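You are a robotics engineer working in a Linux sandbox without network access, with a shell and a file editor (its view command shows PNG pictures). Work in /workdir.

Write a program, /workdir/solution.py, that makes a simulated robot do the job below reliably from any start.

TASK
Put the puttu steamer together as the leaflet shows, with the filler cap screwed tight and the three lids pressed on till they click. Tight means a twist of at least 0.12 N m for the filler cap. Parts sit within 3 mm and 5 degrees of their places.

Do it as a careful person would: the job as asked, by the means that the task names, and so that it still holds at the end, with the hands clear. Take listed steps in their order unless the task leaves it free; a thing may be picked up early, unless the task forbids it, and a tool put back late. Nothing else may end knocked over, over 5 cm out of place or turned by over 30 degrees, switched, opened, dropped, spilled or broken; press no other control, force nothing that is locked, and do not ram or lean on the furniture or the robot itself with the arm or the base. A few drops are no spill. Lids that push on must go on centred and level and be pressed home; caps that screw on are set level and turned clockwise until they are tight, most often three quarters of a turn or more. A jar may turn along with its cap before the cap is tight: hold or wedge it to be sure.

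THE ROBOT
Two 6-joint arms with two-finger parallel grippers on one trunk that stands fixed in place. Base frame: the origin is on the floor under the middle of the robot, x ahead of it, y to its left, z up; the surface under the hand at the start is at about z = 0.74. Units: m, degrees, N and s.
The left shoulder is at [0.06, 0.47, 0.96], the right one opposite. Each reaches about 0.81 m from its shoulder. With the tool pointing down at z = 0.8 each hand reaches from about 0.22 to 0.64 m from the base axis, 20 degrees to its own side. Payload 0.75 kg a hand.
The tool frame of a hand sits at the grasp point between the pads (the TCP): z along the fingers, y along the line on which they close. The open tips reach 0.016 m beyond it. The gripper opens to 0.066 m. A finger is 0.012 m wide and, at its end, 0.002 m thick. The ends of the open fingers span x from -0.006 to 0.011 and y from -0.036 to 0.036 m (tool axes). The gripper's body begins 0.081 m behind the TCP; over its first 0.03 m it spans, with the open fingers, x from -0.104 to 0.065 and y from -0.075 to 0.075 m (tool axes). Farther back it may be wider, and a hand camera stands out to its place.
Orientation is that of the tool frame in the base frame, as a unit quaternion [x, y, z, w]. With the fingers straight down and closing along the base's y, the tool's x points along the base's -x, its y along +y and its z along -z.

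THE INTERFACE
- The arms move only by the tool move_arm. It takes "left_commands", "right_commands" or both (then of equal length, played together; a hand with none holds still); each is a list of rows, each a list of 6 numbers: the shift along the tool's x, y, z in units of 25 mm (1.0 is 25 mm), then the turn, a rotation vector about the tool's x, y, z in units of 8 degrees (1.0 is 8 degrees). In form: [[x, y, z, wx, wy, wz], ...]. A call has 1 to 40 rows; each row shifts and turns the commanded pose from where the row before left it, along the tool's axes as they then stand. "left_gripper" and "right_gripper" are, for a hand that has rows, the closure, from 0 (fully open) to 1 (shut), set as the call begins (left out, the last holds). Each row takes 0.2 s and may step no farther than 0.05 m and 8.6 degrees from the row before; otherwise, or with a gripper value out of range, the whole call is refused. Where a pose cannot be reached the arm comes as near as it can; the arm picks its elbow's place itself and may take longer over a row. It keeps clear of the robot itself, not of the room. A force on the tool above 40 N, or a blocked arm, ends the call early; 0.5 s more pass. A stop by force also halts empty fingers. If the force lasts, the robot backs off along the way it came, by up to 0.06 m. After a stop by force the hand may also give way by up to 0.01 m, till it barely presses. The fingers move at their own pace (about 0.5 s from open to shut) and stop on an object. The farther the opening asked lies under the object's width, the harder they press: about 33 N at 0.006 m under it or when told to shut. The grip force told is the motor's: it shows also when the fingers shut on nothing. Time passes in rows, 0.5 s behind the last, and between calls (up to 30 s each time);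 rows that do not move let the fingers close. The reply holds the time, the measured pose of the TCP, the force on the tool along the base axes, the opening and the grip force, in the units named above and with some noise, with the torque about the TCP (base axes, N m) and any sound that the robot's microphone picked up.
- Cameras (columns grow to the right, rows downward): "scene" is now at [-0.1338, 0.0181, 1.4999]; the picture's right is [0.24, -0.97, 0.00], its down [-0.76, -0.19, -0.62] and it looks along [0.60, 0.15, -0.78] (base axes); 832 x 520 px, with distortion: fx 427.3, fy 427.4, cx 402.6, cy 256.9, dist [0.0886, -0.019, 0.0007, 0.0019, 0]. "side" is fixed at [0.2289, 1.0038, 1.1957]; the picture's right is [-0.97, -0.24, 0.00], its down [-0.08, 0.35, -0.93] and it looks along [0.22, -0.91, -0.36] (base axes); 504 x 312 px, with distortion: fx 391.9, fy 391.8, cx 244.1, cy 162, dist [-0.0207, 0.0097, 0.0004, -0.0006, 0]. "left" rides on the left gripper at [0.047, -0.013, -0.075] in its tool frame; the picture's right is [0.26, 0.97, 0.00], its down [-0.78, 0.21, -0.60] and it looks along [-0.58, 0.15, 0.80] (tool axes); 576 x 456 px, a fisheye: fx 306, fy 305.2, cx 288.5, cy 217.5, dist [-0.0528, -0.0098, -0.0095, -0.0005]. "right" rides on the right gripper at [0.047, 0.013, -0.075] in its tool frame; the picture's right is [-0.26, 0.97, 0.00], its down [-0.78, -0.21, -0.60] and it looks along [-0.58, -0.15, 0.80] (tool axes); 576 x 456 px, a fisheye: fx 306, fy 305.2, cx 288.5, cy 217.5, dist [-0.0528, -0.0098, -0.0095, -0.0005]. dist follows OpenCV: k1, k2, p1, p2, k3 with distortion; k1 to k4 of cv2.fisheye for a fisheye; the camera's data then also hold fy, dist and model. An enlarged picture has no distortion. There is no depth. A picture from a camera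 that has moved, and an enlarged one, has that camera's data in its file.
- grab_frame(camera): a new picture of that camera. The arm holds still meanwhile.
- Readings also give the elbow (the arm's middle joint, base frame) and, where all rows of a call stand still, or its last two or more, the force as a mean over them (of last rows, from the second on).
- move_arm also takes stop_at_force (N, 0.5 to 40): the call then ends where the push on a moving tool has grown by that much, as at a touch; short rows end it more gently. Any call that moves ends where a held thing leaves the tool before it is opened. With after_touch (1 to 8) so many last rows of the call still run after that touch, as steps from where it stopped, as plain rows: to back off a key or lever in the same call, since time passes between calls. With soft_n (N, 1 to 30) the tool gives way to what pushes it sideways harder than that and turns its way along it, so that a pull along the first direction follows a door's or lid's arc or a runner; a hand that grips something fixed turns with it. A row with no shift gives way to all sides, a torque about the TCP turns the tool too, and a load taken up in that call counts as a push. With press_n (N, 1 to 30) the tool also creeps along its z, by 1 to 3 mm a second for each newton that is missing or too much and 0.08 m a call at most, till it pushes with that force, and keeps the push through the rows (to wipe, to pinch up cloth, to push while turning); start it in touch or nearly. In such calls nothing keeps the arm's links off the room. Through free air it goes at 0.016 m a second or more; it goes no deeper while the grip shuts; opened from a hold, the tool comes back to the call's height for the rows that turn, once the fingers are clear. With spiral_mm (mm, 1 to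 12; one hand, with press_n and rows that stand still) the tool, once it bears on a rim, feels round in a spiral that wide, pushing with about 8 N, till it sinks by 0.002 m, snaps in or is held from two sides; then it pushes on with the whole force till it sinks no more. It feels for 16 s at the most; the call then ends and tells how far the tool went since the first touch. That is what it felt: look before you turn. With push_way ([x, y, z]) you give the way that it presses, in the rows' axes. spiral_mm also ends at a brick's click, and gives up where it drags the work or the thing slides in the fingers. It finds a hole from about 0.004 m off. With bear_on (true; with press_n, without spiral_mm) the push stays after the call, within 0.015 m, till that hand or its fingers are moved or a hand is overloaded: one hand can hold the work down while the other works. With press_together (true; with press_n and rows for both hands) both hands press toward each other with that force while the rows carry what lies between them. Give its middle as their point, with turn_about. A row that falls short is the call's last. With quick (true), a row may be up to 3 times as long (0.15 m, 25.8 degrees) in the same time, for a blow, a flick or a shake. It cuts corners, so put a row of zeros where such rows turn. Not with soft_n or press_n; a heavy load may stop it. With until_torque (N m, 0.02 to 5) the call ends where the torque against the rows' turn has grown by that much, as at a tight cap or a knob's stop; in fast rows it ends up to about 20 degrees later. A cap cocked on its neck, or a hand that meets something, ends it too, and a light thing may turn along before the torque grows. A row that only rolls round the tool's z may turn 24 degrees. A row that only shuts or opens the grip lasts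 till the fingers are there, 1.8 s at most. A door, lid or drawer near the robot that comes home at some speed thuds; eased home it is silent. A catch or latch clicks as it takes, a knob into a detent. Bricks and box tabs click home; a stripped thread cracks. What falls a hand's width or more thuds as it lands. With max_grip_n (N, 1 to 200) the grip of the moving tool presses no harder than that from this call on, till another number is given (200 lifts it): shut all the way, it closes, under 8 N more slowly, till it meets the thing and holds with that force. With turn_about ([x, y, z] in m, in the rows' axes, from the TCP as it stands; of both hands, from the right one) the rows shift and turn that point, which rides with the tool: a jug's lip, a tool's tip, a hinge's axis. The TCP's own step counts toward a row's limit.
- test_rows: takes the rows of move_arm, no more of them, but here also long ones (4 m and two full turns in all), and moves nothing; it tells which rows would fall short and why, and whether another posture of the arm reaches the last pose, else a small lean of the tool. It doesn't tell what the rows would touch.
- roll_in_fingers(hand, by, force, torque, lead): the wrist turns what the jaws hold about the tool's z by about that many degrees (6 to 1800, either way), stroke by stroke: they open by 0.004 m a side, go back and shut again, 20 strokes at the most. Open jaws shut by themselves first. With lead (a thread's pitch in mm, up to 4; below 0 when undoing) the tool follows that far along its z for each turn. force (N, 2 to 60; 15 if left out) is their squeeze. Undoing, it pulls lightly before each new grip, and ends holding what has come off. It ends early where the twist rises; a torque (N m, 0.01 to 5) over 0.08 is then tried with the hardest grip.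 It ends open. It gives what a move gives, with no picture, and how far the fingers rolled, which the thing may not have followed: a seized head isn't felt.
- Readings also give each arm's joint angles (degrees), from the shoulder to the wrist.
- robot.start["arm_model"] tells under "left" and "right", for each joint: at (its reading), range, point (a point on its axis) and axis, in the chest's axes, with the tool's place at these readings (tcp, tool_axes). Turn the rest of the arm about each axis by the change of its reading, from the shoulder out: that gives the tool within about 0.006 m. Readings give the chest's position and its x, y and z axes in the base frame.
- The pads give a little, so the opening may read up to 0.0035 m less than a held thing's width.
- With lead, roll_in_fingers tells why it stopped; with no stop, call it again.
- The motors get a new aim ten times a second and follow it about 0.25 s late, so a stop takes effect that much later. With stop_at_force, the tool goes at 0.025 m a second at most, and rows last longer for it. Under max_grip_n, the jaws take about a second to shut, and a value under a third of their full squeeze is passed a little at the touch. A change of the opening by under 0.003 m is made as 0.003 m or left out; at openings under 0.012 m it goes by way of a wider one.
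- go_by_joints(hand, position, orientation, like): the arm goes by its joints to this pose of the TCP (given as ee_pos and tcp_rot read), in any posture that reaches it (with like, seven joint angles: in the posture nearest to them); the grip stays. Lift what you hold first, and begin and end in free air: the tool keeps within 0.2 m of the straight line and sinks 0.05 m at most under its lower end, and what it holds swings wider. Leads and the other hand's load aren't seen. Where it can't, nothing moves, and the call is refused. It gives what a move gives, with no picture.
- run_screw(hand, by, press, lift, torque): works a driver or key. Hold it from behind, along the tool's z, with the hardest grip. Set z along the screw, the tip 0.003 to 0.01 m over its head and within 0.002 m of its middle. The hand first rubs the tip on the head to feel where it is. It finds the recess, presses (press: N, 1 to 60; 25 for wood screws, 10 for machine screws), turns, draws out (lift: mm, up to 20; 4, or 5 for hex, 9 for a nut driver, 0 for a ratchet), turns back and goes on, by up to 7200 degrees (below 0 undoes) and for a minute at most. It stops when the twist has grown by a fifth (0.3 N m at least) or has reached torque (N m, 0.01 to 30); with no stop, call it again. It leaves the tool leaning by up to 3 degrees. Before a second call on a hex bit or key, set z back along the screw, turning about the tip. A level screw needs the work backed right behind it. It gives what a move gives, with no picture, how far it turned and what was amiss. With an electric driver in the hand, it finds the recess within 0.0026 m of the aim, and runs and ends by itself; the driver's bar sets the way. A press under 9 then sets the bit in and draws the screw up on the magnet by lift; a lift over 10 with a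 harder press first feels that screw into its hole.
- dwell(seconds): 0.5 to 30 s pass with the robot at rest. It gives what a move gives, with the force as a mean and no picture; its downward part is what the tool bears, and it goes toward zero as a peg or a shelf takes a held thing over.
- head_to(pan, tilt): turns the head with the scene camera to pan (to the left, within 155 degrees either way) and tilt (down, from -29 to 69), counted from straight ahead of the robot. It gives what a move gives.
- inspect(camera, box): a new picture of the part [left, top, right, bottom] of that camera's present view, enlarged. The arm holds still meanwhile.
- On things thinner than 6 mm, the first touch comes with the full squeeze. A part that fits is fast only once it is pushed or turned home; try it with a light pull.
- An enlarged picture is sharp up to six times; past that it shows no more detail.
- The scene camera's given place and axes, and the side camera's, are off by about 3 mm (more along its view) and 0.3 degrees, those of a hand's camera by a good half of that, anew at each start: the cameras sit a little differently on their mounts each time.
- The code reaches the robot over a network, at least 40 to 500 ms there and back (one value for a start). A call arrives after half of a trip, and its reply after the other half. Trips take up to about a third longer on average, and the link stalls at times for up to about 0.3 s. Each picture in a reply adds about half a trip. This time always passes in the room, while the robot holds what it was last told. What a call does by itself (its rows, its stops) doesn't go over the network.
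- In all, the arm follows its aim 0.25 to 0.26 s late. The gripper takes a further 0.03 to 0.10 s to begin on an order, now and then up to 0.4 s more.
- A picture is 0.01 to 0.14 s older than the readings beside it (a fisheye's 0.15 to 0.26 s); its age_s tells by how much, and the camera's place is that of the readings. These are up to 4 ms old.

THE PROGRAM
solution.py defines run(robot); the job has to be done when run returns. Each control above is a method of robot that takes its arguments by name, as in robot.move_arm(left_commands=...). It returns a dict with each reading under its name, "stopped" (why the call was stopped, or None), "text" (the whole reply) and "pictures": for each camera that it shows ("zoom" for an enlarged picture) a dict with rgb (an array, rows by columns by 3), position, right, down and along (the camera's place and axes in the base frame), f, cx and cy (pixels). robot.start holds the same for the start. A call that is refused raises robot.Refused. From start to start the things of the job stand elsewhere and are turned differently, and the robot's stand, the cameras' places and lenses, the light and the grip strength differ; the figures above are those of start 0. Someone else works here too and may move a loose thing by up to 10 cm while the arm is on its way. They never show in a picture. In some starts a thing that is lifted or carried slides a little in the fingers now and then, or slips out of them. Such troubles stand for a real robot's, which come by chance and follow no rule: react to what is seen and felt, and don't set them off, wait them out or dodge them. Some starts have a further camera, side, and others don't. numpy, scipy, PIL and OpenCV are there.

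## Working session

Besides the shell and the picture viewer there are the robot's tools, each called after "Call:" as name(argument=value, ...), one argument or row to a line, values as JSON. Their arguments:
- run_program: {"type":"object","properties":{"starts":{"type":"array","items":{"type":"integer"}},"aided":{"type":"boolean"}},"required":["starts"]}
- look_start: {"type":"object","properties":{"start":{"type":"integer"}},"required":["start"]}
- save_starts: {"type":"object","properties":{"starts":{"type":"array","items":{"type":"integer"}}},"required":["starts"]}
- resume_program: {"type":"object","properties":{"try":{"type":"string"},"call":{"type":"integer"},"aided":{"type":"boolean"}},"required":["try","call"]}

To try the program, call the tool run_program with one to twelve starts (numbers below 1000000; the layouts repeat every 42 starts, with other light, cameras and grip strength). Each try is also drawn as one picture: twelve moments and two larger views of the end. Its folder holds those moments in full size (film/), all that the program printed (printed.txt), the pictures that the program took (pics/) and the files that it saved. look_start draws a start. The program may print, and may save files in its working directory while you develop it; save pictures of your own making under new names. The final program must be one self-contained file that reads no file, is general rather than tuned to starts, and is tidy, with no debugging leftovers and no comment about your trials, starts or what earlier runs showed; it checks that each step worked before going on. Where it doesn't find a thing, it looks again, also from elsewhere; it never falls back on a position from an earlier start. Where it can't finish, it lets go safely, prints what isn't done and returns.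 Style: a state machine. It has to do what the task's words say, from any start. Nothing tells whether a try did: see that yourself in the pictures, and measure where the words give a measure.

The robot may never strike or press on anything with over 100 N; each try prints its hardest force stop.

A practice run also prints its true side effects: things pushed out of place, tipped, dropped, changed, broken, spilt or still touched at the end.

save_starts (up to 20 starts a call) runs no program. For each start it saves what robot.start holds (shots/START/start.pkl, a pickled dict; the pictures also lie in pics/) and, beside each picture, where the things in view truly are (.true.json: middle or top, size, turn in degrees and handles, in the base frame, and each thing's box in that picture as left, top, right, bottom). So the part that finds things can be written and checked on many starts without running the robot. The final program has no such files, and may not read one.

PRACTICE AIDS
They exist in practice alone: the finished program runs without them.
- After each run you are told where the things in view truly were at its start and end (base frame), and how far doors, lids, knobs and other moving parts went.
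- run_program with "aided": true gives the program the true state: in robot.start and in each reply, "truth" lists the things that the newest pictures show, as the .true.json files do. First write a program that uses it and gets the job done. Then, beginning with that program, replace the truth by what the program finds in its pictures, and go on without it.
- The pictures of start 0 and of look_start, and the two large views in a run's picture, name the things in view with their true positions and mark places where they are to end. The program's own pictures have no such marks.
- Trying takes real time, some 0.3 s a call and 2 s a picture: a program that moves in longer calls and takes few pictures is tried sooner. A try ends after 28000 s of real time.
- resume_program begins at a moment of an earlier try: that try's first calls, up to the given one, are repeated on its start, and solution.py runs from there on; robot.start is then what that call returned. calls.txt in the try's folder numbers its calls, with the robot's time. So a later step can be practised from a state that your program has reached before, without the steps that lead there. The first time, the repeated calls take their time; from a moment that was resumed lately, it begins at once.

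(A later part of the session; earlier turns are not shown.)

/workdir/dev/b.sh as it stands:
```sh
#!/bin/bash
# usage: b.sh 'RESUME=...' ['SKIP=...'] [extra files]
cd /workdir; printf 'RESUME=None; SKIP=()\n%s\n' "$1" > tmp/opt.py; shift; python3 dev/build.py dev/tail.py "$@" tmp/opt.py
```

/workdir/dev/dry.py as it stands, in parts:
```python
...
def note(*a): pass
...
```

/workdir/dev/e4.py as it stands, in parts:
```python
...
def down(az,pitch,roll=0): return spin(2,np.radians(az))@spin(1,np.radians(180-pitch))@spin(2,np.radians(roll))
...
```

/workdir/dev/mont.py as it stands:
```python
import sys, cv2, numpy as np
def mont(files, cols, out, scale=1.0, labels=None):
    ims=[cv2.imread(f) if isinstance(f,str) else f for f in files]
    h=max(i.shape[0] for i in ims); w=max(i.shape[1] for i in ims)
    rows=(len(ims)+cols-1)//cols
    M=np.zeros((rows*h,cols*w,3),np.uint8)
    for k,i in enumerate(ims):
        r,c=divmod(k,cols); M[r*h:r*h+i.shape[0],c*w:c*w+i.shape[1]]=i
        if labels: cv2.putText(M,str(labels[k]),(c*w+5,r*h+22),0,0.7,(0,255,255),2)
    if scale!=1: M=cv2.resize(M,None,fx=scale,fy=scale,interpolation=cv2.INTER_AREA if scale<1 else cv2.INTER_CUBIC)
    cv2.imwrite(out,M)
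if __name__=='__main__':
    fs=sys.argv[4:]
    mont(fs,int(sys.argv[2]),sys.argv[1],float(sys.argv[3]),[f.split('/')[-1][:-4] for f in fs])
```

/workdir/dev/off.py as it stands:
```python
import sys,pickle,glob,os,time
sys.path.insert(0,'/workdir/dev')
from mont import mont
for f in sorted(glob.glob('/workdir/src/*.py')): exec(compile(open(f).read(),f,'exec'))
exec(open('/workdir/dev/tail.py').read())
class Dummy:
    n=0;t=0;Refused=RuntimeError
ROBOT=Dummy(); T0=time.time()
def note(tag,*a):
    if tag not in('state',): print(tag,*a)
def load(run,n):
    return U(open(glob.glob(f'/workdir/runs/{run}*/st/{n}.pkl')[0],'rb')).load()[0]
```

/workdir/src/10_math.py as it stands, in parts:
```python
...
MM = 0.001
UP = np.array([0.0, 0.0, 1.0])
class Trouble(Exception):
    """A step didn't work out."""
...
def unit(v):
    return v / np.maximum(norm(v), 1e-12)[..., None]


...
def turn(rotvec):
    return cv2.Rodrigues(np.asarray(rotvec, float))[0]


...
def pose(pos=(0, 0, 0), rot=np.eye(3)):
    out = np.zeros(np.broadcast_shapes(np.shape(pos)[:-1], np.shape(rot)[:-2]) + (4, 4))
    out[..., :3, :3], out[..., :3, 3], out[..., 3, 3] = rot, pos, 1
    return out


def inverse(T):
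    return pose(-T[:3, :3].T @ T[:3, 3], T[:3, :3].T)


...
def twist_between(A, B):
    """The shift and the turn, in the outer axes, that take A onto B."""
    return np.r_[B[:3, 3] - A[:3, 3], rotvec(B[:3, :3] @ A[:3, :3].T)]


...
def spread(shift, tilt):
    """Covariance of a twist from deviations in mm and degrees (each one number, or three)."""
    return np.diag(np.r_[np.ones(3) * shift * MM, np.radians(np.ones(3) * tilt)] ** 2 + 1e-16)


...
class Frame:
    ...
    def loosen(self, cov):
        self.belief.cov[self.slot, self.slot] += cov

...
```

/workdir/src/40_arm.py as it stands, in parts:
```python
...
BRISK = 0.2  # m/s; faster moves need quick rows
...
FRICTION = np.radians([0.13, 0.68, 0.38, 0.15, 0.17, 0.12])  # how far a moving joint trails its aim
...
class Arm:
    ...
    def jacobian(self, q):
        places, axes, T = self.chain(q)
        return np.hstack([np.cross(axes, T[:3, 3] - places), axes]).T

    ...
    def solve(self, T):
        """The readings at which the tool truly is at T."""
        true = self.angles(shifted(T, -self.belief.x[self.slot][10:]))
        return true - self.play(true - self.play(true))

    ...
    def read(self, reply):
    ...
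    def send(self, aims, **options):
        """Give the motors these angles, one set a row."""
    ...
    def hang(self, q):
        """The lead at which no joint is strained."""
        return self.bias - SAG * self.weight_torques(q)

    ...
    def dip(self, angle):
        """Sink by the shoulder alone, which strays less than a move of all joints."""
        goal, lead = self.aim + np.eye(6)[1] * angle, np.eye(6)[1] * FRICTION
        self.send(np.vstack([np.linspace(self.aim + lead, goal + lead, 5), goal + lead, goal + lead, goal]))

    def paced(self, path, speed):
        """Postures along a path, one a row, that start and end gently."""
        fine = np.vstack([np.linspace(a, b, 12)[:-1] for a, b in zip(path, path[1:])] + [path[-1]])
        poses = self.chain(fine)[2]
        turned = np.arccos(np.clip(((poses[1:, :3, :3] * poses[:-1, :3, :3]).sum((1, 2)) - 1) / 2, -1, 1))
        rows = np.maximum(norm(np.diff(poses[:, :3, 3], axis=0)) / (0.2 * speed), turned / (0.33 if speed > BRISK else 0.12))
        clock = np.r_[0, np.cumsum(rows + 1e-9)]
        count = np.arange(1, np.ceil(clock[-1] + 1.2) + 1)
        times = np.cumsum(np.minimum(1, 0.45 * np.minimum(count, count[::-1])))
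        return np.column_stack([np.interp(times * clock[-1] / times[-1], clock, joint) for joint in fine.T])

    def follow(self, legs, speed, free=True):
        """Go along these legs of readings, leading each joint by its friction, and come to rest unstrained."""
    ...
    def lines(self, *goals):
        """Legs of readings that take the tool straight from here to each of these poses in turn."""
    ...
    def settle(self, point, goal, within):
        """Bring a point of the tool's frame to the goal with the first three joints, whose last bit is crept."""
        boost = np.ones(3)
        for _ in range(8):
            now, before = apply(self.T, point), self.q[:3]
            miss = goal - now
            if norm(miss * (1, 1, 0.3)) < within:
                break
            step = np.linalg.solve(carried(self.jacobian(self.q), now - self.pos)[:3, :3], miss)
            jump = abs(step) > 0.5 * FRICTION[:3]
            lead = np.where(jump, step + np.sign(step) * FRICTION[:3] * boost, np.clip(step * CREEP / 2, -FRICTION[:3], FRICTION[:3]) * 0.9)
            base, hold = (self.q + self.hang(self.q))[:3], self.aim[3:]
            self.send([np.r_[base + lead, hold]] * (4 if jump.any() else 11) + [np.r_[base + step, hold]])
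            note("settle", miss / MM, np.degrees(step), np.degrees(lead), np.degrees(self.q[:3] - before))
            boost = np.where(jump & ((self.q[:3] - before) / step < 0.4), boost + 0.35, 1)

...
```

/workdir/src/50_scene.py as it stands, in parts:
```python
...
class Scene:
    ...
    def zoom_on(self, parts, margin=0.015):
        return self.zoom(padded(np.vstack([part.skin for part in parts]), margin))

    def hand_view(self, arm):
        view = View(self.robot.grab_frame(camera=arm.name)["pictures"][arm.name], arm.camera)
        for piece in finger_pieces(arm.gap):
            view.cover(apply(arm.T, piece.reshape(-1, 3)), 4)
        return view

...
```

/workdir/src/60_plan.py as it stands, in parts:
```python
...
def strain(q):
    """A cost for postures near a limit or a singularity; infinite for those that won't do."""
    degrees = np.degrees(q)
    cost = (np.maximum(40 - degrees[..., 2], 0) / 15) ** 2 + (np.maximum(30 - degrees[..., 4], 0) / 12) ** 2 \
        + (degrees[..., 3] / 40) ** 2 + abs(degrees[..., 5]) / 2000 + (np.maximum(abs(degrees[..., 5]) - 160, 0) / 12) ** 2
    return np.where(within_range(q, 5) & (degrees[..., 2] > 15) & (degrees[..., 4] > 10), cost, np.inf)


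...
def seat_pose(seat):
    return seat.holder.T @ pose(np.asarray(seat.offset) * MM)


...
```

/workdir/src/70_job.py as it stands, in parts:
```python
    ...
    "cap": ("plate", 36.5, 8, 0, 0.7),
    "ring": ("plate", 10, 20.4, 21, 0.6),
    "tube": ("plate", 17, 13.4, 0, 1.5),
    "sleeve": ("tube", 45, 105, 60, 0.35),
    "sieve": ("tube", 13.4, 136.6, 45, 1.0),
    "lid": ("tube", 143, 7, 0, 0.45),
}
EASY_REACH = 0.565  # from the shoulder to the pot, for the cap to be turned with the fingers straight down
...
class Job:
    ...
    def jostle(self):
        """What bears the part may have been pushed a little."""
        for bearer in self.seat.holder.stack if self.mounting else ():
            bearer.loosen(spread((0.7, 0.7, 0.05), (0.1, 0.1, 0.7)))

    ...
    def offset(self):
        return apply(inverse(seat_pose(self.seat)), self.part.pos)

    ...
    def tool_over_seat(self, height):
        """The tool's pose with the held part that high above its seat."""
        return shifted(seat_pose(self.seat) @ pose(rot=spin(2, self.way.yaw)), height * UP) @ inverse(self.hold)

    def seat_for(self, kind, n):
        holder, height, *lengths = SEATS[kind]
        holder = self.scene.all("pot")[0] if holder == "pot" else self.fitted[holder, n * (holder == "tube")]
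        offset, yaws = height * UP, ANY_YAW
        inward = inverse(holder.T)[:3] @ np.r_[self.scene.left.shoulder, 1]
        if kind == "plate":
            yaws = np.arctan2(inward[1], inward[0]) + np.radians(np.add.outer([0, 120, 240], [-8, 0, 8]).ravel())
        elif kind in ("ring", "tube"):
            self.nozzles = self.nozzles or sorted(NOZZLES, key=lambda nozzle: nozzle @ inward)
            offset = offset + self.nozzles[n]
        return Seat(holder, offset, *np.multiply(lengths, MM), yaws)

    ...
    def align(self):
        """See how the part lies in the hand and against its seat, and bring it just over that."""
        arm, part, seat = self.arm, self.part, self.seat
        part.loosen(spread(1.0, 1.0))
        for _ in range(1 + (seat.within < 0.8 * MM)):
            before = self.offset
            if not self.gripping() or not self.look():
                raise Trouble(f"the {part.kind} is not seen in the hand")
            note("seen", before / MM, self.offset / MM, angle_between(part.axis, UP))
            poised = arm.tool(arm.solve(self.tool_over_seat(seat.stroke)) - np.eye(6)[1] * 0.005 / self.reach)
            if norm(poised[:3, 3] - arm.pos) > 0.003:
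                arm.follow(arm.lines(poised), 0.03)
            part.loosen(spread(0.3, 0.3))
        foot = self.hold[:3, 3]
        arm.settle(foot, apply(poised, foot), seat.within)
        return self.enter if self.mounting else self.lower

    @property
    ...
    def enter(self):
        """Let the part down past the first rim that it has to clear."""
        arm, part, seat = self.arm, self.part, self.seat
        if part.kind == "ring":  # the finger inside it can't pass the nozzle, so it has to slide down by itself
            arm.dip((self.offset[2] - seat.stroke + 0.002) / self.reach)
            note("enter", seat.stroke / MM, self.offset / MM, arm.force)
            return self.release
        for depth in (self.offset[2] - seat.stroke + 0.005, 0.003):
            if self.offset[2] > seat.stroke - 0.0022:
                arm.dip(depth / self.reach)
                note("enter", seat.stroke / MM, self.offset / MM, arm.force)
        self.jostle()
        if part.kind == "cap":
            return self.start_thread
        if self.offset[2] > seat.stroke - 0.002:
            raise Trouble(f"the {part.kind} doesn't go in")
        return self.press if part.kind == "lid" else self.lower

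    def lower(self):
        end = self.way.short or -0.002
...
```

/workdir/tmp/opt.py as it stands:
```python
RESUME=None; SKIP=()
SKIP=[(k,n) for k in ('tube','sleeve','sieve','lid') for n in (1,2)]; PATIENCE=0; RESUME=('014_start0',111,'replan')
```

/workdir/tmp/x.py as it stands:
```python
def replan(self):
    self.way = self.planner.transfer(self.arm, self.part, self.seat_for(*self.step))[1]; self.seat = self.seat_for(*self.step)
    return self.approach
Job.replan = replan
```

View /workdir/tmp/m.png

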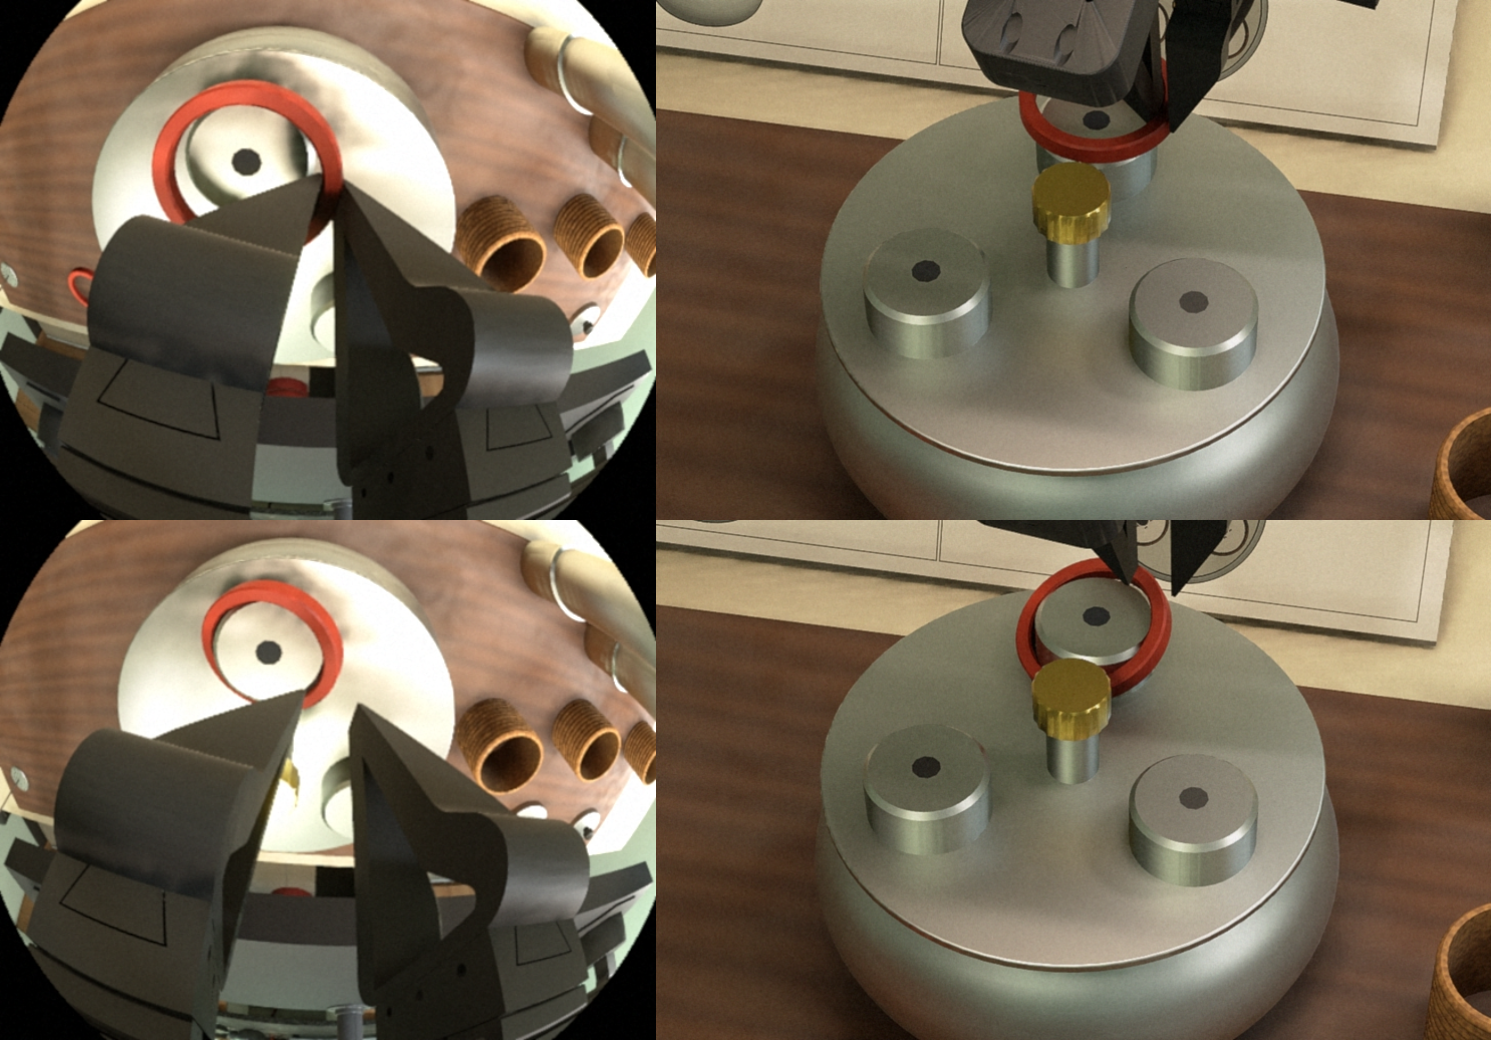

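```bash
cd /workdir; cat > tmp/t.py <<'E'
exec(open('dev/off.py').read())
for n in (119,130,131):
    j=load('018',n); a=j.arm
    print(n,np.degrees(a.q),np.degrees(a.aim-a.q),np.degrees(a.hang(a.q)),j.offset/MM, (j.part.pos-seat_pose(j.seat)[:3,3])/MM, a.force)
print(j.hold)
print(a.jacobian(a.q)[:3]*1000/57.3)
E
python3 tmp/t.py; sed -n '111,140p' runs/018_start0/calls.txt | cut -c1-200
```

```text
119 [-42.39  57.65  37.14   3.71  84.31 150.98] [ 0.19 -0.96 -0.4  -0.14 -0.06  0.04] [ 0.05 -1.28 -0.38  0.04  0.03 -0.  ] [-0.67 -0.85 42.47] [-0.64 -0.88 42.47] [ 4.6 -5.   2. ]
130 [-41.69  57.57  40.7    2.17  80.47 151.73] [ 0.07 -1.17 -0.62  0.02  0.41  0.  ] [ 0.09 -1.27 -0.32 -0.02 -0.06  0.06] [ 0.71 -0.44 24.79] [ 0.72 -0.42 24.79] [ 3.  -3.1 -1.4]
131 [-41.68  58.08  40.63   2.17  81.07 151.73] [ 0.06 -1.01 -0.55  0.01 -0.19 -0.01] [ 0.09 -1.28 -0.31 -0.02 -0.06  0.06] [-1.31  1.53 20.37] [-1.35  1.5  20.37] [-7.7  6.9 -1.7]
[[ 0.77  0.64 -0.02  0.  ]
 [ 0.64 -0.77  0.02 -0.02]
 [-0.   -0.03 -1.    0.02]
 [ 0.    0.    0.    1.  ]]
[[ 6.37 -1.09 -3.19  2.3  -2.59  0.  ]
 [ 7.35  0.97  2.84  2.56  2.33  0.  ]
 [-0.   -9.72 -5.19  0.13 -0.01  0.  ]]
111 246.8 s grab_frame
112 252.0 s move_arm
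113 252.4 s grab_frame
114 256.0 s move_arm
115 257.9 s move_arm
116 259.8 s move_arm
117 262.4 s move_arm
118 265.1 s move_arm
119 270.0 s move_arm
120 270.4 s grab_frame
121 271.0 s inspect
122 274.9 s move_arm
123 275.3 s grab_frame
124 275.9 s inspect
125 278.8 s move_arm
126 280.8 s move_arm
127 282.7 s move_arm
128 284.6 s move_arm
129 286.5 s move_arm
130 288.4 s move_arm
131 290.9 s move_arm
132 292.2 s move_arm
133 293.5 s move_arm
134 296.0 s move_arm
135 296.4 s grab_frame
136 297.1 s inspect
```

```bash
cd /workdir; cat > tmp/t.py <<'E'
import re,glob,numpy as np
np.set_printoptions(precision=2,suppress=True,linewidth=200)
rows=[]
for f in sorted(glob.glob('runs/01[3-8]*/log.txt')):
    last=None
    for l in open(f):
        p=l.split()
        if len(p)<3: continue
        if p[2]=='settle':
            v=[np.array(x.split(),float) for x in re.findall(r'\[([^\]]*)\]',l)]
            jump=(abs(v[1])>0.5*np.array([.13,.68,.38])).any()
            rows.append((jump,)+tuple(v))
for k in range(3):
    print('joint',k)
    for jump in (0,1):
        d=sorted((r[3][k],r[4][k]) for r in rows if r[0]==jump)
        print(' jump' if jump else ' creep',' '.join('%.2f:%.2f'%x for x in d))
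E
python3 tmp/t.py; grep -h followed runs/01[48]*/log.txt | awk '{$1="";$2="";print}' | cut -c1-80 | sort | head -70
```

```text
  followed 0.02 [ 0.04 -0.32 -0.04 0.09 0.27 0.03] [ 1. -1. 1. -1. -1. 0.] [ 0.0
  followed 0.02 [ 0.09 -0.35 0.06 0.06 0.29 0.11] [ 1. -1. 1. -1. -1. 0.] [ 0.06
  followed 0.02 [ 0.1 -0.07 0.23 -0.2 0.24 0.11] [ 1. -0. 0. -1. -1. 0.] [ 0.04 
  followed 0.02 [ 0.13 -0.1 -0.28 -0.2 0.47 0.1 ] [ 1. -1. 1. -1. -1. 0.] [ 0.04
  followed 0.02 [-0.06 0.03 -0.05 -0.07 0.05 0.12] [-1. 0. 1. -0. -1. 0.] [ 0.02
  followed 0.02 [-0.08 -0.16 -0.21 0.12 0.37 -0.26] [-1. -1. 1. 1. -1. 0.] [ 0.0
  followed 0.02 [-0.09 0.03 -0.28 0.02 0.18 -0.13] [-1. -1. 1. 1. 0. 0.] [ 0.06 
  followed 0.03 [ 0.02 0.06 0.05 -0.01 0.03 0.07] [ 1. 1. 1. -1. -1. 1.] [ 0.05 
  followed 0.03 [ 0.16 0.1 0.24 -0.24 -0.34 0.25] [ 1. 1. 1. -1. -1. 1.] [ 0.09 
  followed 0.03 [-0.07 0.01 0.11 -0.32 -0.16 0.23] [-1. 1. 1. 1. -1. 1.] [ 0.05 
  followed 0.03 [-0.09 0.06 -0.38 -0. 0.33 -0.21] [ 1. 1. 1. 1. -1. 1.] [ 0.05 -
  followed 0.03 [-0.09 0.35 -0.26 0.21 0.05 -0.07] [-1. 1. 1. 1. -1. -1.] [ 0.04
  followed 0.04 [ 0.02 0.15 -0.1 0.29 0.19 -0.12] [ 0. 1. 1. -1. -1. 1.] [ 0.02 
  followed 0.04 [ 0.02 0.18 0.02 -0.05 -0.13 0.11] [ 0. 1. 1. -0. -1. 1.] [ 0.09
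  followed 0.04 [-0.03 0.29 -0.23 -0.02 -0.34 0.08] [ 0. 1. 1. 1. -1. -1.] [ 0.0
  followed 0.04 [-0.04 -0.02 0.16 0.16 -0.35 0.05] [ 0. 1. 1. -1. -1. 1.] [ 0.02
  followed 0.04 [-0.05 0.47 -0.24 0.32 -0.07 -0.2 ] [ 0. 1. 1. 1. -1. -1.] [ 0.0
  followed 0.04 [-0.06 -0.06 -0.18 -0.17 -0.21 0.1 ] [ 0. 1. 1. 1. -1. -0.] [ 0.
  followed 0.04 [-0.12 -0.16 -0.12 0.22 -0.17 -0.13] [ 0. 1. 1. -1. -1. 1.] [ 0.
  followed 0.05 [ 0.03 -0.35 -0.18 -0.01 0.15 -0.12] [ 0. -1. -1. 0. 1. -0.] [ 0
  followed 0.05 [ 0.04 0.15 -0.09 0.07 -0.12 -0.35] [ 0. -1. -1. 0. 1. -0.] [ 0.
  followed 0.05 [-0.02 0.1 -0.3 0.14 0.08 -0.4 ] [ 0. -1. -1. -0. 1. 0.] [ 0.09 
  followed 0.05 [-0.04 -0.16 -0.2 0.04 0.4 -0.07] [ 0. -1. -1. -1. 1. 1.] [ 0.06
  followed 0.05 [-0.04 -0.71 -0.19 -0.1 0.1 0.13] [ 0. -1. -1. 1. 1. -1.] [ 0.02
  followed 0.05 [-0.13 0.21 0.16 -0.04 0.29 0.07] [-1. 1. -1. 1. 1. 1.] [ 0.02 0
  followed 0.07 [ 0.02 -0.16 -0.43 -0. 0.53 -0.24] [ 0. -1. -1. 0. 1. -1.] [ 0.0
  followed 0.07 [ 0.03 0.58 -0.09 0.06 0.39 0.25] [ 0. -1. -1. 0. 1. -1.] [0.06 
  followed 0.07 [-0.01 -0.13 -0.16 0.01 0.39 -0.23] [ 0. -1. -1. 0. 1. -0.] [ 0.
  followed 0.07 [-0.01 -0.3 0. 0.06 0.22 -0.26] [ 0. -1. -1. -1. 1. 1.] [ 0.05 -
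  followed 0.07 [-0.02 0.62 -0.01 0.18 -0.18 0.34] [ 0. -1. -1. 0. 1. 1.] [ 0.04
  followed 0.18 [ 0.12 -0.42 0.68 0.17 -0.48 -0.11] [-1. 1. -1. 1. 1. -1.] [ 0.0
  followed 0.18 [ 0.14 0.1 -0.42 0.04 0.25 0.33] [-1. 1. -1. -0. 1. -1.] [ 0.05 
  followed 0.18 [ 0.19 0.43 -0.02 -0.18 -0.12 0.06] [-1. 1. -1. 1. 1. 1.] [ 0.05
  followed 0.18 [-0.05 0.03 0.18 -0.01 -0.08 -0.06] [ 1. 1. -1. -1. -1. -1.] [ 0
  followed 0.18 [-0.12 0.06 0.2 -0.09 -0.36 -0.37] [ 1. 1. -1. 1. 1. -1.] [ 0.06
  followed 0.28 [ 0. -0.08 0.12 -0.03 -0.13 0.43] [ 1. 1. 1. -1. -1. -1.] [-0.08
  followed 0.28 [ 0. -0.09 0.18 -0.08 0.18 0.06] [ 1. -1. 1. 1. 1. -1.] [ 0.02 -
  followed 0.28 [ 0.02 0.09 0.17 -0.2 -0.32 0.23] [ 1. 1. -1. -1. -1. -1.] [ 0.0
  followed 0.28 [ 0.03 0.13 -0.14 0.12 0.05 -0.07] [-1. -1. 1. 0. 1. 1.] [-0.05 
  followed 0.28 [ 0.06 -0.15 0.26 0.12 -0.5 -0.23] [-1. 1. 1. -1. -1. 1.] [-0.02
  followed 0.28 [ 0.07 0.35 -0.03 -0.08 -0.21 -0.16] [-1. 1. 1. 1. -1. 1.] [ 0.0
  followed 0.28 [ 0.09 -0.04 0.25 -0.24 -0.17 0.18] [-1. 1. 1. 1. -1. 1.] [ 0.02
  followed 0.28 [ 0.13 0.07 -0.24 -0.04 0.05 0.26] [ 1. -1. 1. 1. -1. 1.] [ 0.08
  followed 0.28 [ 0.14 -0.11 0.04 -0.4 0.06 0.2 ] [ 1. -1. 1. 1. 1. -1.] [ 0.01 
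  followed 0.28 [ 0.14 -0.22 0.31 -0.01 0.1 0.19] [-1. -1. 1. 1. -1. 1.] [ 0.09 
  followed 0.28 [ 0.21 0.18 -0.17 0. -0.06 -0.03] [-1. -1. 1. 1. 1. 1.] [-0.03 0
  followed 0.28 [ 0.32 0.02 0.15 0.06 -0.17 0.34] [-1. -1. 1. 0. 1. 1.] [ 0.05 0
  followed 0.28 [-0.01 0.01 -0.06 0.12 -0.08 -0.09] [-1. 1. -1. -1. -1. -1.] [-0
  followed 0.28 [-0.01 0.29 0.28 0.02 -0.19 -0.02] [ 1. -1. 1. 0. 1. 1.] [-0. 0.
  followed 0.28 [-0.02 -0.08 0.26 -0.09 -0.13 0.03] [ 1. -1. 1. 1. 1. 1.] [-0. -
  followed 0.28 [-0.03 -0.02 0.17 -0.05 -0.32 0.25] [ 1. 1. 1. 1. -1. -1.] [-0.0
  followed 0.28 [-0.03 -0.03 0.01 -0. 0.11 0.13] [ 1. 1. -1. 1. -1. 1.] [-0.08 -
  followed 0.28 [-0.03 0.03 0.01 0.09 -0.16 -0.1 ] [ 0. 1. 1. -1. -1. -1.] [ 0.0
  followed 0.28 [-0.03 0.03 0.5 0.08 -0.49 -0.21] [-1. -1. 1. 0. 1. -1.] [-0.01 
  followed 0.28 [-0.11 -0.14 -0.13 -0.14 -0.32 0. ] [ 0. 1. 1. -1. -1. 1.] [ 0. 
  followed 0.28 [-0.12 -0.21 -0.09 0.26 -0. -0.31] [ 1. -1. 1. 1. -1. -1.] [ 0.0
  followed 0.28 [-0.14 0.06 -0.2 0.22 0.03 -0.37] [-1. 1. -1. 0. -1. -1.] [-0.04
  followed 0.28 [-0.15 -0.1 -0.02 -0.08 0.2 -0.15] [ 1. 1. -1. 1. -1. 1.] [-0.04
  followed 0.28 [-0.31 0.01 0.09 0.05 0.15 -0.5 ] [-1. -1. 1. 1. -1. -1.] [-0.08
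  followed 0.28 [0.18 0.15 0.06 0.05 0.01 0.42] [-1. -1. 1. 0. 1. 1.] [-0. 0.05 Traceback (most recent call last):
  File "/workdir/tmp/t.py", line 11, in <module>
    jump=(abs(v[1])>0.5*np.array([.13,.68,.38])).any()
              ~^^^
IndexError: list index out of range
```

```bash
cd /workdir; sed -i 's/            jump=(abs/            if len(v)<4: continue\n            jump=(abs/' tmp/t.py; python3 tmp/t.py
```

```text
joint 0
 creep -0.12:-0.05 -0.06:0.03 -0.05:-0.02 0.12:0.11
 jump -0.38:-0.28 -0.30:-0.14 -0.27:-0.12 -0.24:-0.22 -0.23:-0.01 -0.21:-0.11 -0.21:-0.04 -0.21:0.00 -0.12:-0.00 -0.12:0.03 -0.09:0.01 -0.08:-0.04 -0.08:0.02 -0.06:-0.02 -0.06:0.05 -0.02:-0.09 -0.02:0.01 -0.01:0.01 -0.01:0.04 0.01:-0.01 0.04:-0.03 0.06:0.01 0.07:0.18 0.08:0.02 0.21:0.09 0.21:0.11 0.22:0.09 0.22:0.16 0.24:0.15 0.25:-0.01
joint 1
 creep -0.46:-0.07 -0.16:-0.04 0.61:0.01 0.61:0.16
 jump -1.41:-0.18 -1.17:-0.17 -1.16:-0.03 -0.61:-0.07 -0.61:-0.04 -0.61:-0.03 -0.61:-0.02 -0.61:-0.01 -0.25:-0.04 0.05:-0.07 0.11:0.02 0.20:0.00 0.30:-0.02 0.38:0.02 0.53:0.01 0.57:0.14 0.61:-0.05 0.61:-0.02 0.61:-0.01 0.61:0.01 0.61:0.02 0.61:0.02 0.61:0.02 0.61:0.04 0.61:0.10 0.61:0.11 1.03:0.03 1.19:0.13 1.25:0.15 1.31:0.32
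joint 2
 creep -0.34:-0.06 -0.34:-0.05 0.04:-0.02 0.34:0.20
 jump -0.86:-0.62 -0.85:-0.29 -0.80:-0.59 -0.75:-0.63 -0.74:-0.08 -0.73:-0.35 -0.73:-0.11 -0.73:-0.11 -0.71:-0.04 -0.71:-0.03 -0.65:-0.04 -0.64:-0.11 -0.63:-0.24 -0.60:-0.28 -0.60:-0.14 -0.58:-0.17 -0.34:-0.06 -0.34:0.01 -0.34:0.28 0.03:0.00 0.34:-0.19 0.34:0.01 0.34:0.03 0.58:0.81 0.59:0.28 0.61:0.29 0.64:0.27 0.69:0.16 0.88:0.70 1.01:1.14
```

```bash
cd /workdir
python3 - <<'E'
import re
def sub(f,a,b,n=1):
    s=open(f).read(); assert s.count(a)>=1,(f,a); open(f,'w').write(s.replace(a,b,n))
A='src/40_arm.py'; J='src/70_job.py'
sub(A,'''        goal, lead = self.aim + np.eye(6)[1] * angle, np.eye(6)[1] * FRICTION
        self.send(np.vstack([np.linspace(self.aim + lead, goal + lead, 5), goal + lead, goal + lead, goal]))''',
'''        start, lead = self.q + self.hang(self.q), np.eye(6)[1] * FRICTION
        goal = start + np.eye(6)[1] * angle
        self.send(np.vstack([np.linspace(start + lead, goal + lead, 5), goal + lead, goal + lead, goal]))''')
sub(A,'turned / (0.33 if speed > BRISK else 0.12))','turned / (0.33 if speed > BRISK else min(0.12, 2.5 * speed)))')
sub(A,'''            base, hold = (self.q + self.hang(self.q))[:3], self.aim[3:]
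            self.send([np.r_[base + lead, hold]] * (4 if jump.any() else 11) + [np.r_[base + step, hold]])''',
'''            rest = self.q + self.hang(self.q)
            self.send([rest + np.pad(lead, (0, 3))] * (4 if jump.any() else 11) + [rest + np.pad(step, (0, 3))])''')
sub(J,'''    "ring": ("plate", 10, 20.4, 21, 0.6),''','''    "ring": ("plate", 10, 20.4, 21, 1.5),''')
sub(J,'''60, 0.35),''','''60, 1.5),''')
sub(J,'''143, 7, 0, 0.45),
}''','''143, 7, 0, 1.2),
}
# What fits closely is hooked on: held askew with its low side beyond the rim, drawn against that and then swung down.
# For each stage: its height over the rim, its shift toward the high side (mm) and its tilt (degrees).
HOOKS = {
    "ring": [(9, -3, 15), (2, -3, 15), (2, 3, 15), (-3.5, 2.5, 5)],
    "sleeve": [(11, -4, 18), (3.5, -4, 18), (3.5, 5, 18), (-8, 4, 3), (-14, 0, 0)],
    "lid": [(10, -3.5, 16), (3.5, -3.5, 16), (3.5, 4, 16), (-4, 3, 0), (-4, 0, 0)],
}''')
sub(J,'''    def seat_for(self''','''    def hook_poses(self):
        """The tool's poses for the stages of hooking the part on."""
        level, choices = self.tool_over_seat(self.seat.stroke) @ self.hold, []
        inward = self.arm.shoulder - level[:3, 3]
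        for high in [(level @ inverse(self.hold))[:3, 1]] if self.part.kind == "ring" else [inward, -inward]:
            high = unit(high * (1, 1, 0))
            choices.append([pose(level[:3, 3] + (up * UP + aside * high) * MM, turn(np.radians(tilt) * np.cross(high, UP)) @ level[:3, :3])
                            @ inverse(self.hold) for up, aside, tilt in HOOKS[self.part.kind]])
        return min(choices, key=lambda tools: strain(self.arm.solve(np.array(tools))).max())

    def seat_for(self''')
sub(J,'''            poised = arm.tool(arm.solve(self.tool_over_seat(seat.stroke)) - np.eye(6)[1] * 0.005 / self.reach)
''','''            poised = self.hook_poses()[0] if hooked else \\
                arm.tool(arm.solve(self.tool_over_seat(seat.stroke)) - np.eye(6)[1] * 0.005 / self.reach)
''')
sub(J,'''        part.loosen(spread(1.0, 1.0))
        for _ in range(1 + (seat.within < 0.8 * MM)):''','''        part.loosen(spread(1.0, 1.0))
        hooked = self.mounting and part.kind in HOOKS
        for _ in range(1 + (seat.within < 0.8 * MM)):''')
sub(J,'''        return self.enter if self.mounting else self.lower
''','''        return self.hook if hooked else self.enter if self.mounting else self.lower

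    def hook(self):
        arm, part = self.arm, self.part
        for k, tool in enumerate(self.hook_poses()[1:]):
            arm.follow(arm.lines(tool), 0.02, free=False)
            note("hook", self.offset / MM - self.seat.stroke / MM * UP, twist_between(tool, arm.T) * np.repeat([1000, 57.3], 3), arm.force)
            self.scene.hand_view(arm), self.scene.zoom_on([part], 0.03)
        self.jostle()
        if part.kind == "ring":  # the finger inside it can't pass the nozzle, so it has to slide down by itself
            return self.release
        if self.offset[2] > self.seat.stroke - 0.002:
            raise Trouble(f"the {part.kind} doesn't go on")
        return self.press if part.kind == "lid" else self.lower
''')
sub(J,'''        if part.kind == "ring":  # the finger inside it can't pass the nozzle, so it has to slide down by itself
            arm.dip((self.offset[2] - seat.stroke + 0.002) / self.reach)
            note("enter", seat.stroke / MM, self.offset / MM, arm.force)
            return self.release
        for depth''','''        for depth''')
sub(J,'''        return self.press if part.kind == "lid" else self.lower

    def lower(self)''','''        return self.lower

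    def lower(self)''')
E
dev/b.sh "PATIENCE=0; RESUME=('014_start0',111,'replan')" tmp/x.py
```

```text
1670 lines
```

Call:
resume_program(
  try="014_start0",
  call=111,
)

```text
start 0: the program ran to its end; ended at 337 s after 49 calls; force stops 0; side effects: none; picture: runs/019_start0/film.png
truly, at the start (base frame, m): puttu pot middle [0.442, 0.128, 0.794], turned 90.0 degrees; nozzle plate middle [0.467, 0.346, 0.774], turned -75.0 degrees; sealing ring middle [0.294, 0.418, 0.755], turned 90.0 degrees; puttu tube middle [0.553, -0.045, 0.827], turned -80.0 degrees; coir sleeve middle [0.407, -0.032, 0.777], turned 90.0 degrees; stemmed sieve middle [0.538, 0.524, 0.814], turned -74.0 degrees; sealing ring middle [0.306, 0.328, 0.755], turned 175.0 degrees; puttu tube middle [0.517, -0.127, 0.827], turned 90.0 degrees; coir sleeve middle [0.426, -0.13, 0.777], turned -176.0 degrees; stemmed sieve middle [0.444, 0.538, 0.814], turned 5.0 degrees; sealing ring middle [0.294, 0.238, 0.755], turned 90.0 degrees; puttu tube middle [0.53, -0.276, 0.827], turned 45.0 degrees; coir sleeve middle [0.428, -0.265, 0.777], turned -129.0 degrees; stemmed sieve middle [0.301, 0.5, 0.814], turned 70.0 degrees; filler cap middle [0.286, 0.167, 0.759], turned 113.0 degrees; tube lid middle [0.287, 0.014, 0.765], turned 64.0 degrees
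truly, at the end (base frame, m): puttu pot middle [0.439, 0.129, 0.794], turned 87.0 degrees; nozzle plate middle [0.438, 0.13, 0.852], turned -89.0 degrees; sealing ring middle [0.489, 0.132, 0.843], turned 46.0 degrees; puttu tube middle [0.553, -0.045, 0.827], turned -80.0 degrees; coir sleeve middle [0.407, -0.032, 0.777], turned 90.0 degrees; stemmed sieve middle [0.538, 0.524, 0.814], turned -74.0 degrees; sealing ring middle [0.413, 0.084, 0.854], turned 163.0 degrees; puttu tube middle [0.517, -0.127, 0.827], turned 90.0 degrees; coir sleeve middle [0.426, -0.13, 0.777], turned -177.0 degrees; stemmed sieve middle [0.444, 0.538, 0.814], turned 5.0 degrees; sealing ring middle [0.294, 0.238, 0.755], turned 90.0 degrees; puttu tube middle [0.53, -0.276, 0.827], turned 45.0 degrees; coir sleeve middle [0.428, -0.265, 0.777], turned -129.0 degrees; stemmed sieve middle [0.301, 0.5, 0.814], turned 70.0 degrees; filler cap middle [0.438, 0.13, 0.873], turned -156.0 degrees; tube lid middle [0.287, 0.014, 0.765], turned 64.0 degrees
check: the ring is not seen in its place
todo [('ring', 1)] 14 wall 160
```

```bash
cd /workdir; cut -c1-190 runs/019_start0/log.txt | grep -v followed; ls runs/019_start0/pics/*.png
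```

```text
 111    0.0 state replan [('ring', 0)] left cpu 0 wall 0
 111    0.0 state approach [('ring', 0)] left cpu 1 wall 0
 113  252.2 look True 0 0.89/227 ring 0.89/196 u 1.6 low:
 113  252.2 state grasp [('ring', 0)] left cpu 1 wall 7
 115  258.9 grasp ring 0.0054 [-1.34  0.18 -0.31  0.06  0.39 -0.23]
 116  261.6 state carry [('ring', 0)] left cpu 1 wall 18
 116  261.6 way 1.0944 [-42.27  58.89  39.14   3.66  81.57 150.84] 0.0204
 117  266.4 state align [('ring', 0)] left cpu 1 wall 25
 119  266.4 look True 0 0.90/724 ring 0.82/163 plate 0.89/124 | 0.94/1035 ring 1.00/71 plate 0.94/761 u 2.0 low:
 119  266.4 seen [-0.39 -1.34 40.31] [ 0.45 -1.97 41.28] 0.7802
 121  273.3 settle [ 0.99 -1.56  3.13] [-0.07 -0.17 -0.29] [-0.2  -0.61 -0.67] [-0.07 -0.04 -0.28]
 121  273.3 state hook [('ring', 0)] left cpu 2 wall 39
 122  275.6 hook [0.65 3.49 3.31] [ 0.08  0.54  1.3   0.01 -0.09  0.01] [-1.   0.4 -1.7]
 125  279.2 hook [-1.21 -1.46  5.49] [-0.74  1.48  3.49 -0.04 -0.18  0.07] [-7.3  6.5 -1.1]
 128  283.1 hook [ 0.42 -2.05 -1.22] [ 0.86  0.45  2.3  -0.16 -0.35  0.3 ] [ 7.6 -5.7  2. ]
 130  283.1 state release [('ring', 0)] left cpu 3 wall 64
 133  289.5 state check [('ring', 0)] left cpu 3 wall 73
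 135  289.5 look True 0 0.92/748 ring 0.92/118 plate 0.89/176 | 0.91/1238 ring 0.86/136 plate 0.93/853 u 2.2 low:
 135  289.5 CHECK ring [ 0.22  1.2  -1.11] 0.6509
 135  289.5 state choose [('ring', 1)] left cpu 4 wall 77
 135  289.5 plans [(1.0, 'left', array([0.3 , 0.33, 0.75]), 0)]
 135  289.5 state approach [('ring', 1)] left cpu 4 wall 78
 137  295.9 look True 0 0.93/227 ring 0.94/191 u 0.9 low:
 137  295.9 state grasp [('ring', 1)] left cpu 5 wall 84
 139  302.1 settle [ 1.65 -0.81 -0.31] [ 0.01  0.22 -0.32] [ 0.03  0.61 -0.7 ] [-0.    0.01 -0.22]
 140  304.9 grasp ring 0.0054 [-0.18 -0.19  0.9   0.13  0.18 -0.23]
 141  307.6 state carry [('ring', 1)] left cpu 5 wall 95
 141  307.6 way 1.0033 [-46.97  53.54  48.9    3.52  77.01  36.28] 0.0204
 142  312.3 state align [('ring', 1)] left cpu 5 wall 101
 144  312.3 look True 0 0.89/846 ring 0.86/166 plate 0.92/321 | 0.92/1319 ring 0.96/261 plate 0.92/723 u 2.0 low:
 144  312.3 seen [ 0.09 -0.02 42.66] [ 0.26  0.91 42.93] 0.4366
 146  319.1 settle [ 0.99 -0.13  3.76] [ 0.08 -0.4  -0.02] [ 0.21 -1.08 -0.19] [ 0.08 -0.19 -0.01]
 146  319.1 state hook [('ring', 1)] left cpu 6 wall 112
 147  321.4 hook [-2.09 -0.6   4.75] [ 0.86 -0.01  2.76 -0.22 -0.03 -0.12] [-1.3  2.2 -0.5]
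 150  325.0 hook [1.98 1.19 5.64] [-0.98  0.63  3.64 -0.06  0.02 -0.2 ] [-5.2  7.2 -1.1]
 153  329.1 hook [ 2.49 -1.06 -0.15] [-0.01 -1.37  3.42 -0.45 -0.2  -0.16] [ 3.4 -3.8  0.6]
 155  329.1 state release [('ring', 1)] left cpu 6 wall 141
 158  335.3 state check [('ring', 1)] left cpu 6 wall 151
 160  335.3 look False 0 0.84/865 ring 0.60/152 plate 0.87/356 | 0.78/1264 ring 0.41/229 plate 0.85/690 u 1.9 low:ring 0.48/381
 160  335.3 look False 1 0.84/876 ring 0.58/156 plate 0.88/357 | 0.78/1268 ring 0.39/235 plate 0.85/690 u 1.6 low:ring 0.47/391
 160  335.3 look False 3 0.82/888 ring 0.50/166 plate 0.87/358 | 0.77/1279 ring 0.39/250 plate 0.85/686 u 1.8 low:ring 0.43/416
 160  335.3 TROUBLE the ring is not seen in its place
 160  335.3 state review [('ring', 1)] left cpu 11 wall 160
runs/019_start0/pics/141_left.png
runs/019_start0/pics/143_left.png
runs/019_start0/pics/149_left.png
runs/019_start0/pics/150_zoom.png
runs/019_start0/pics/155_left.png
runs/019_start0/pics/156_zoom.png
runs/019_start0/pics/158_left.png
runs/019_start0/pics/159_zoom.png
runs/019_start0/pics/161_left.png
runs/019_start0/pics/162_zoom.png
runs/019_start0/pics/166_left.png
runs/019_start0/pics/167_zoom.png
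runs/019_start0/pics/170_left.png
runs/019_start0/pics/177_left.png
runs/019_start0/pics/178_zoom.png
runs/019_start0/pics/182_left.png
runs/019_start0/pics/183_zoom.png
runs/019_start0/pics/186_left.png
runs/019_start0/pics/187_zoom.png
runs/019_start0/pics/189_left.png
runs/019_start0/pics/190_zoom.png
runs/019_start0/pics/194_left.png
runs/019_start0/pics/195_zoom.png
```

```bash
cd /workdir/runs/019_start0/pics; python3 /workdir/dev/mont.py /workdir/tmp/m.png 4 0.55 156_zoom.png 159_zoom.png 162_zoom.png 167_zoom.png 183_zoom.png 187_zoom.png 190_zoom.png 195_zoom.png 182_left.png 186_left.png 189_left.png 194_left.png
```

```text
(no output)
```

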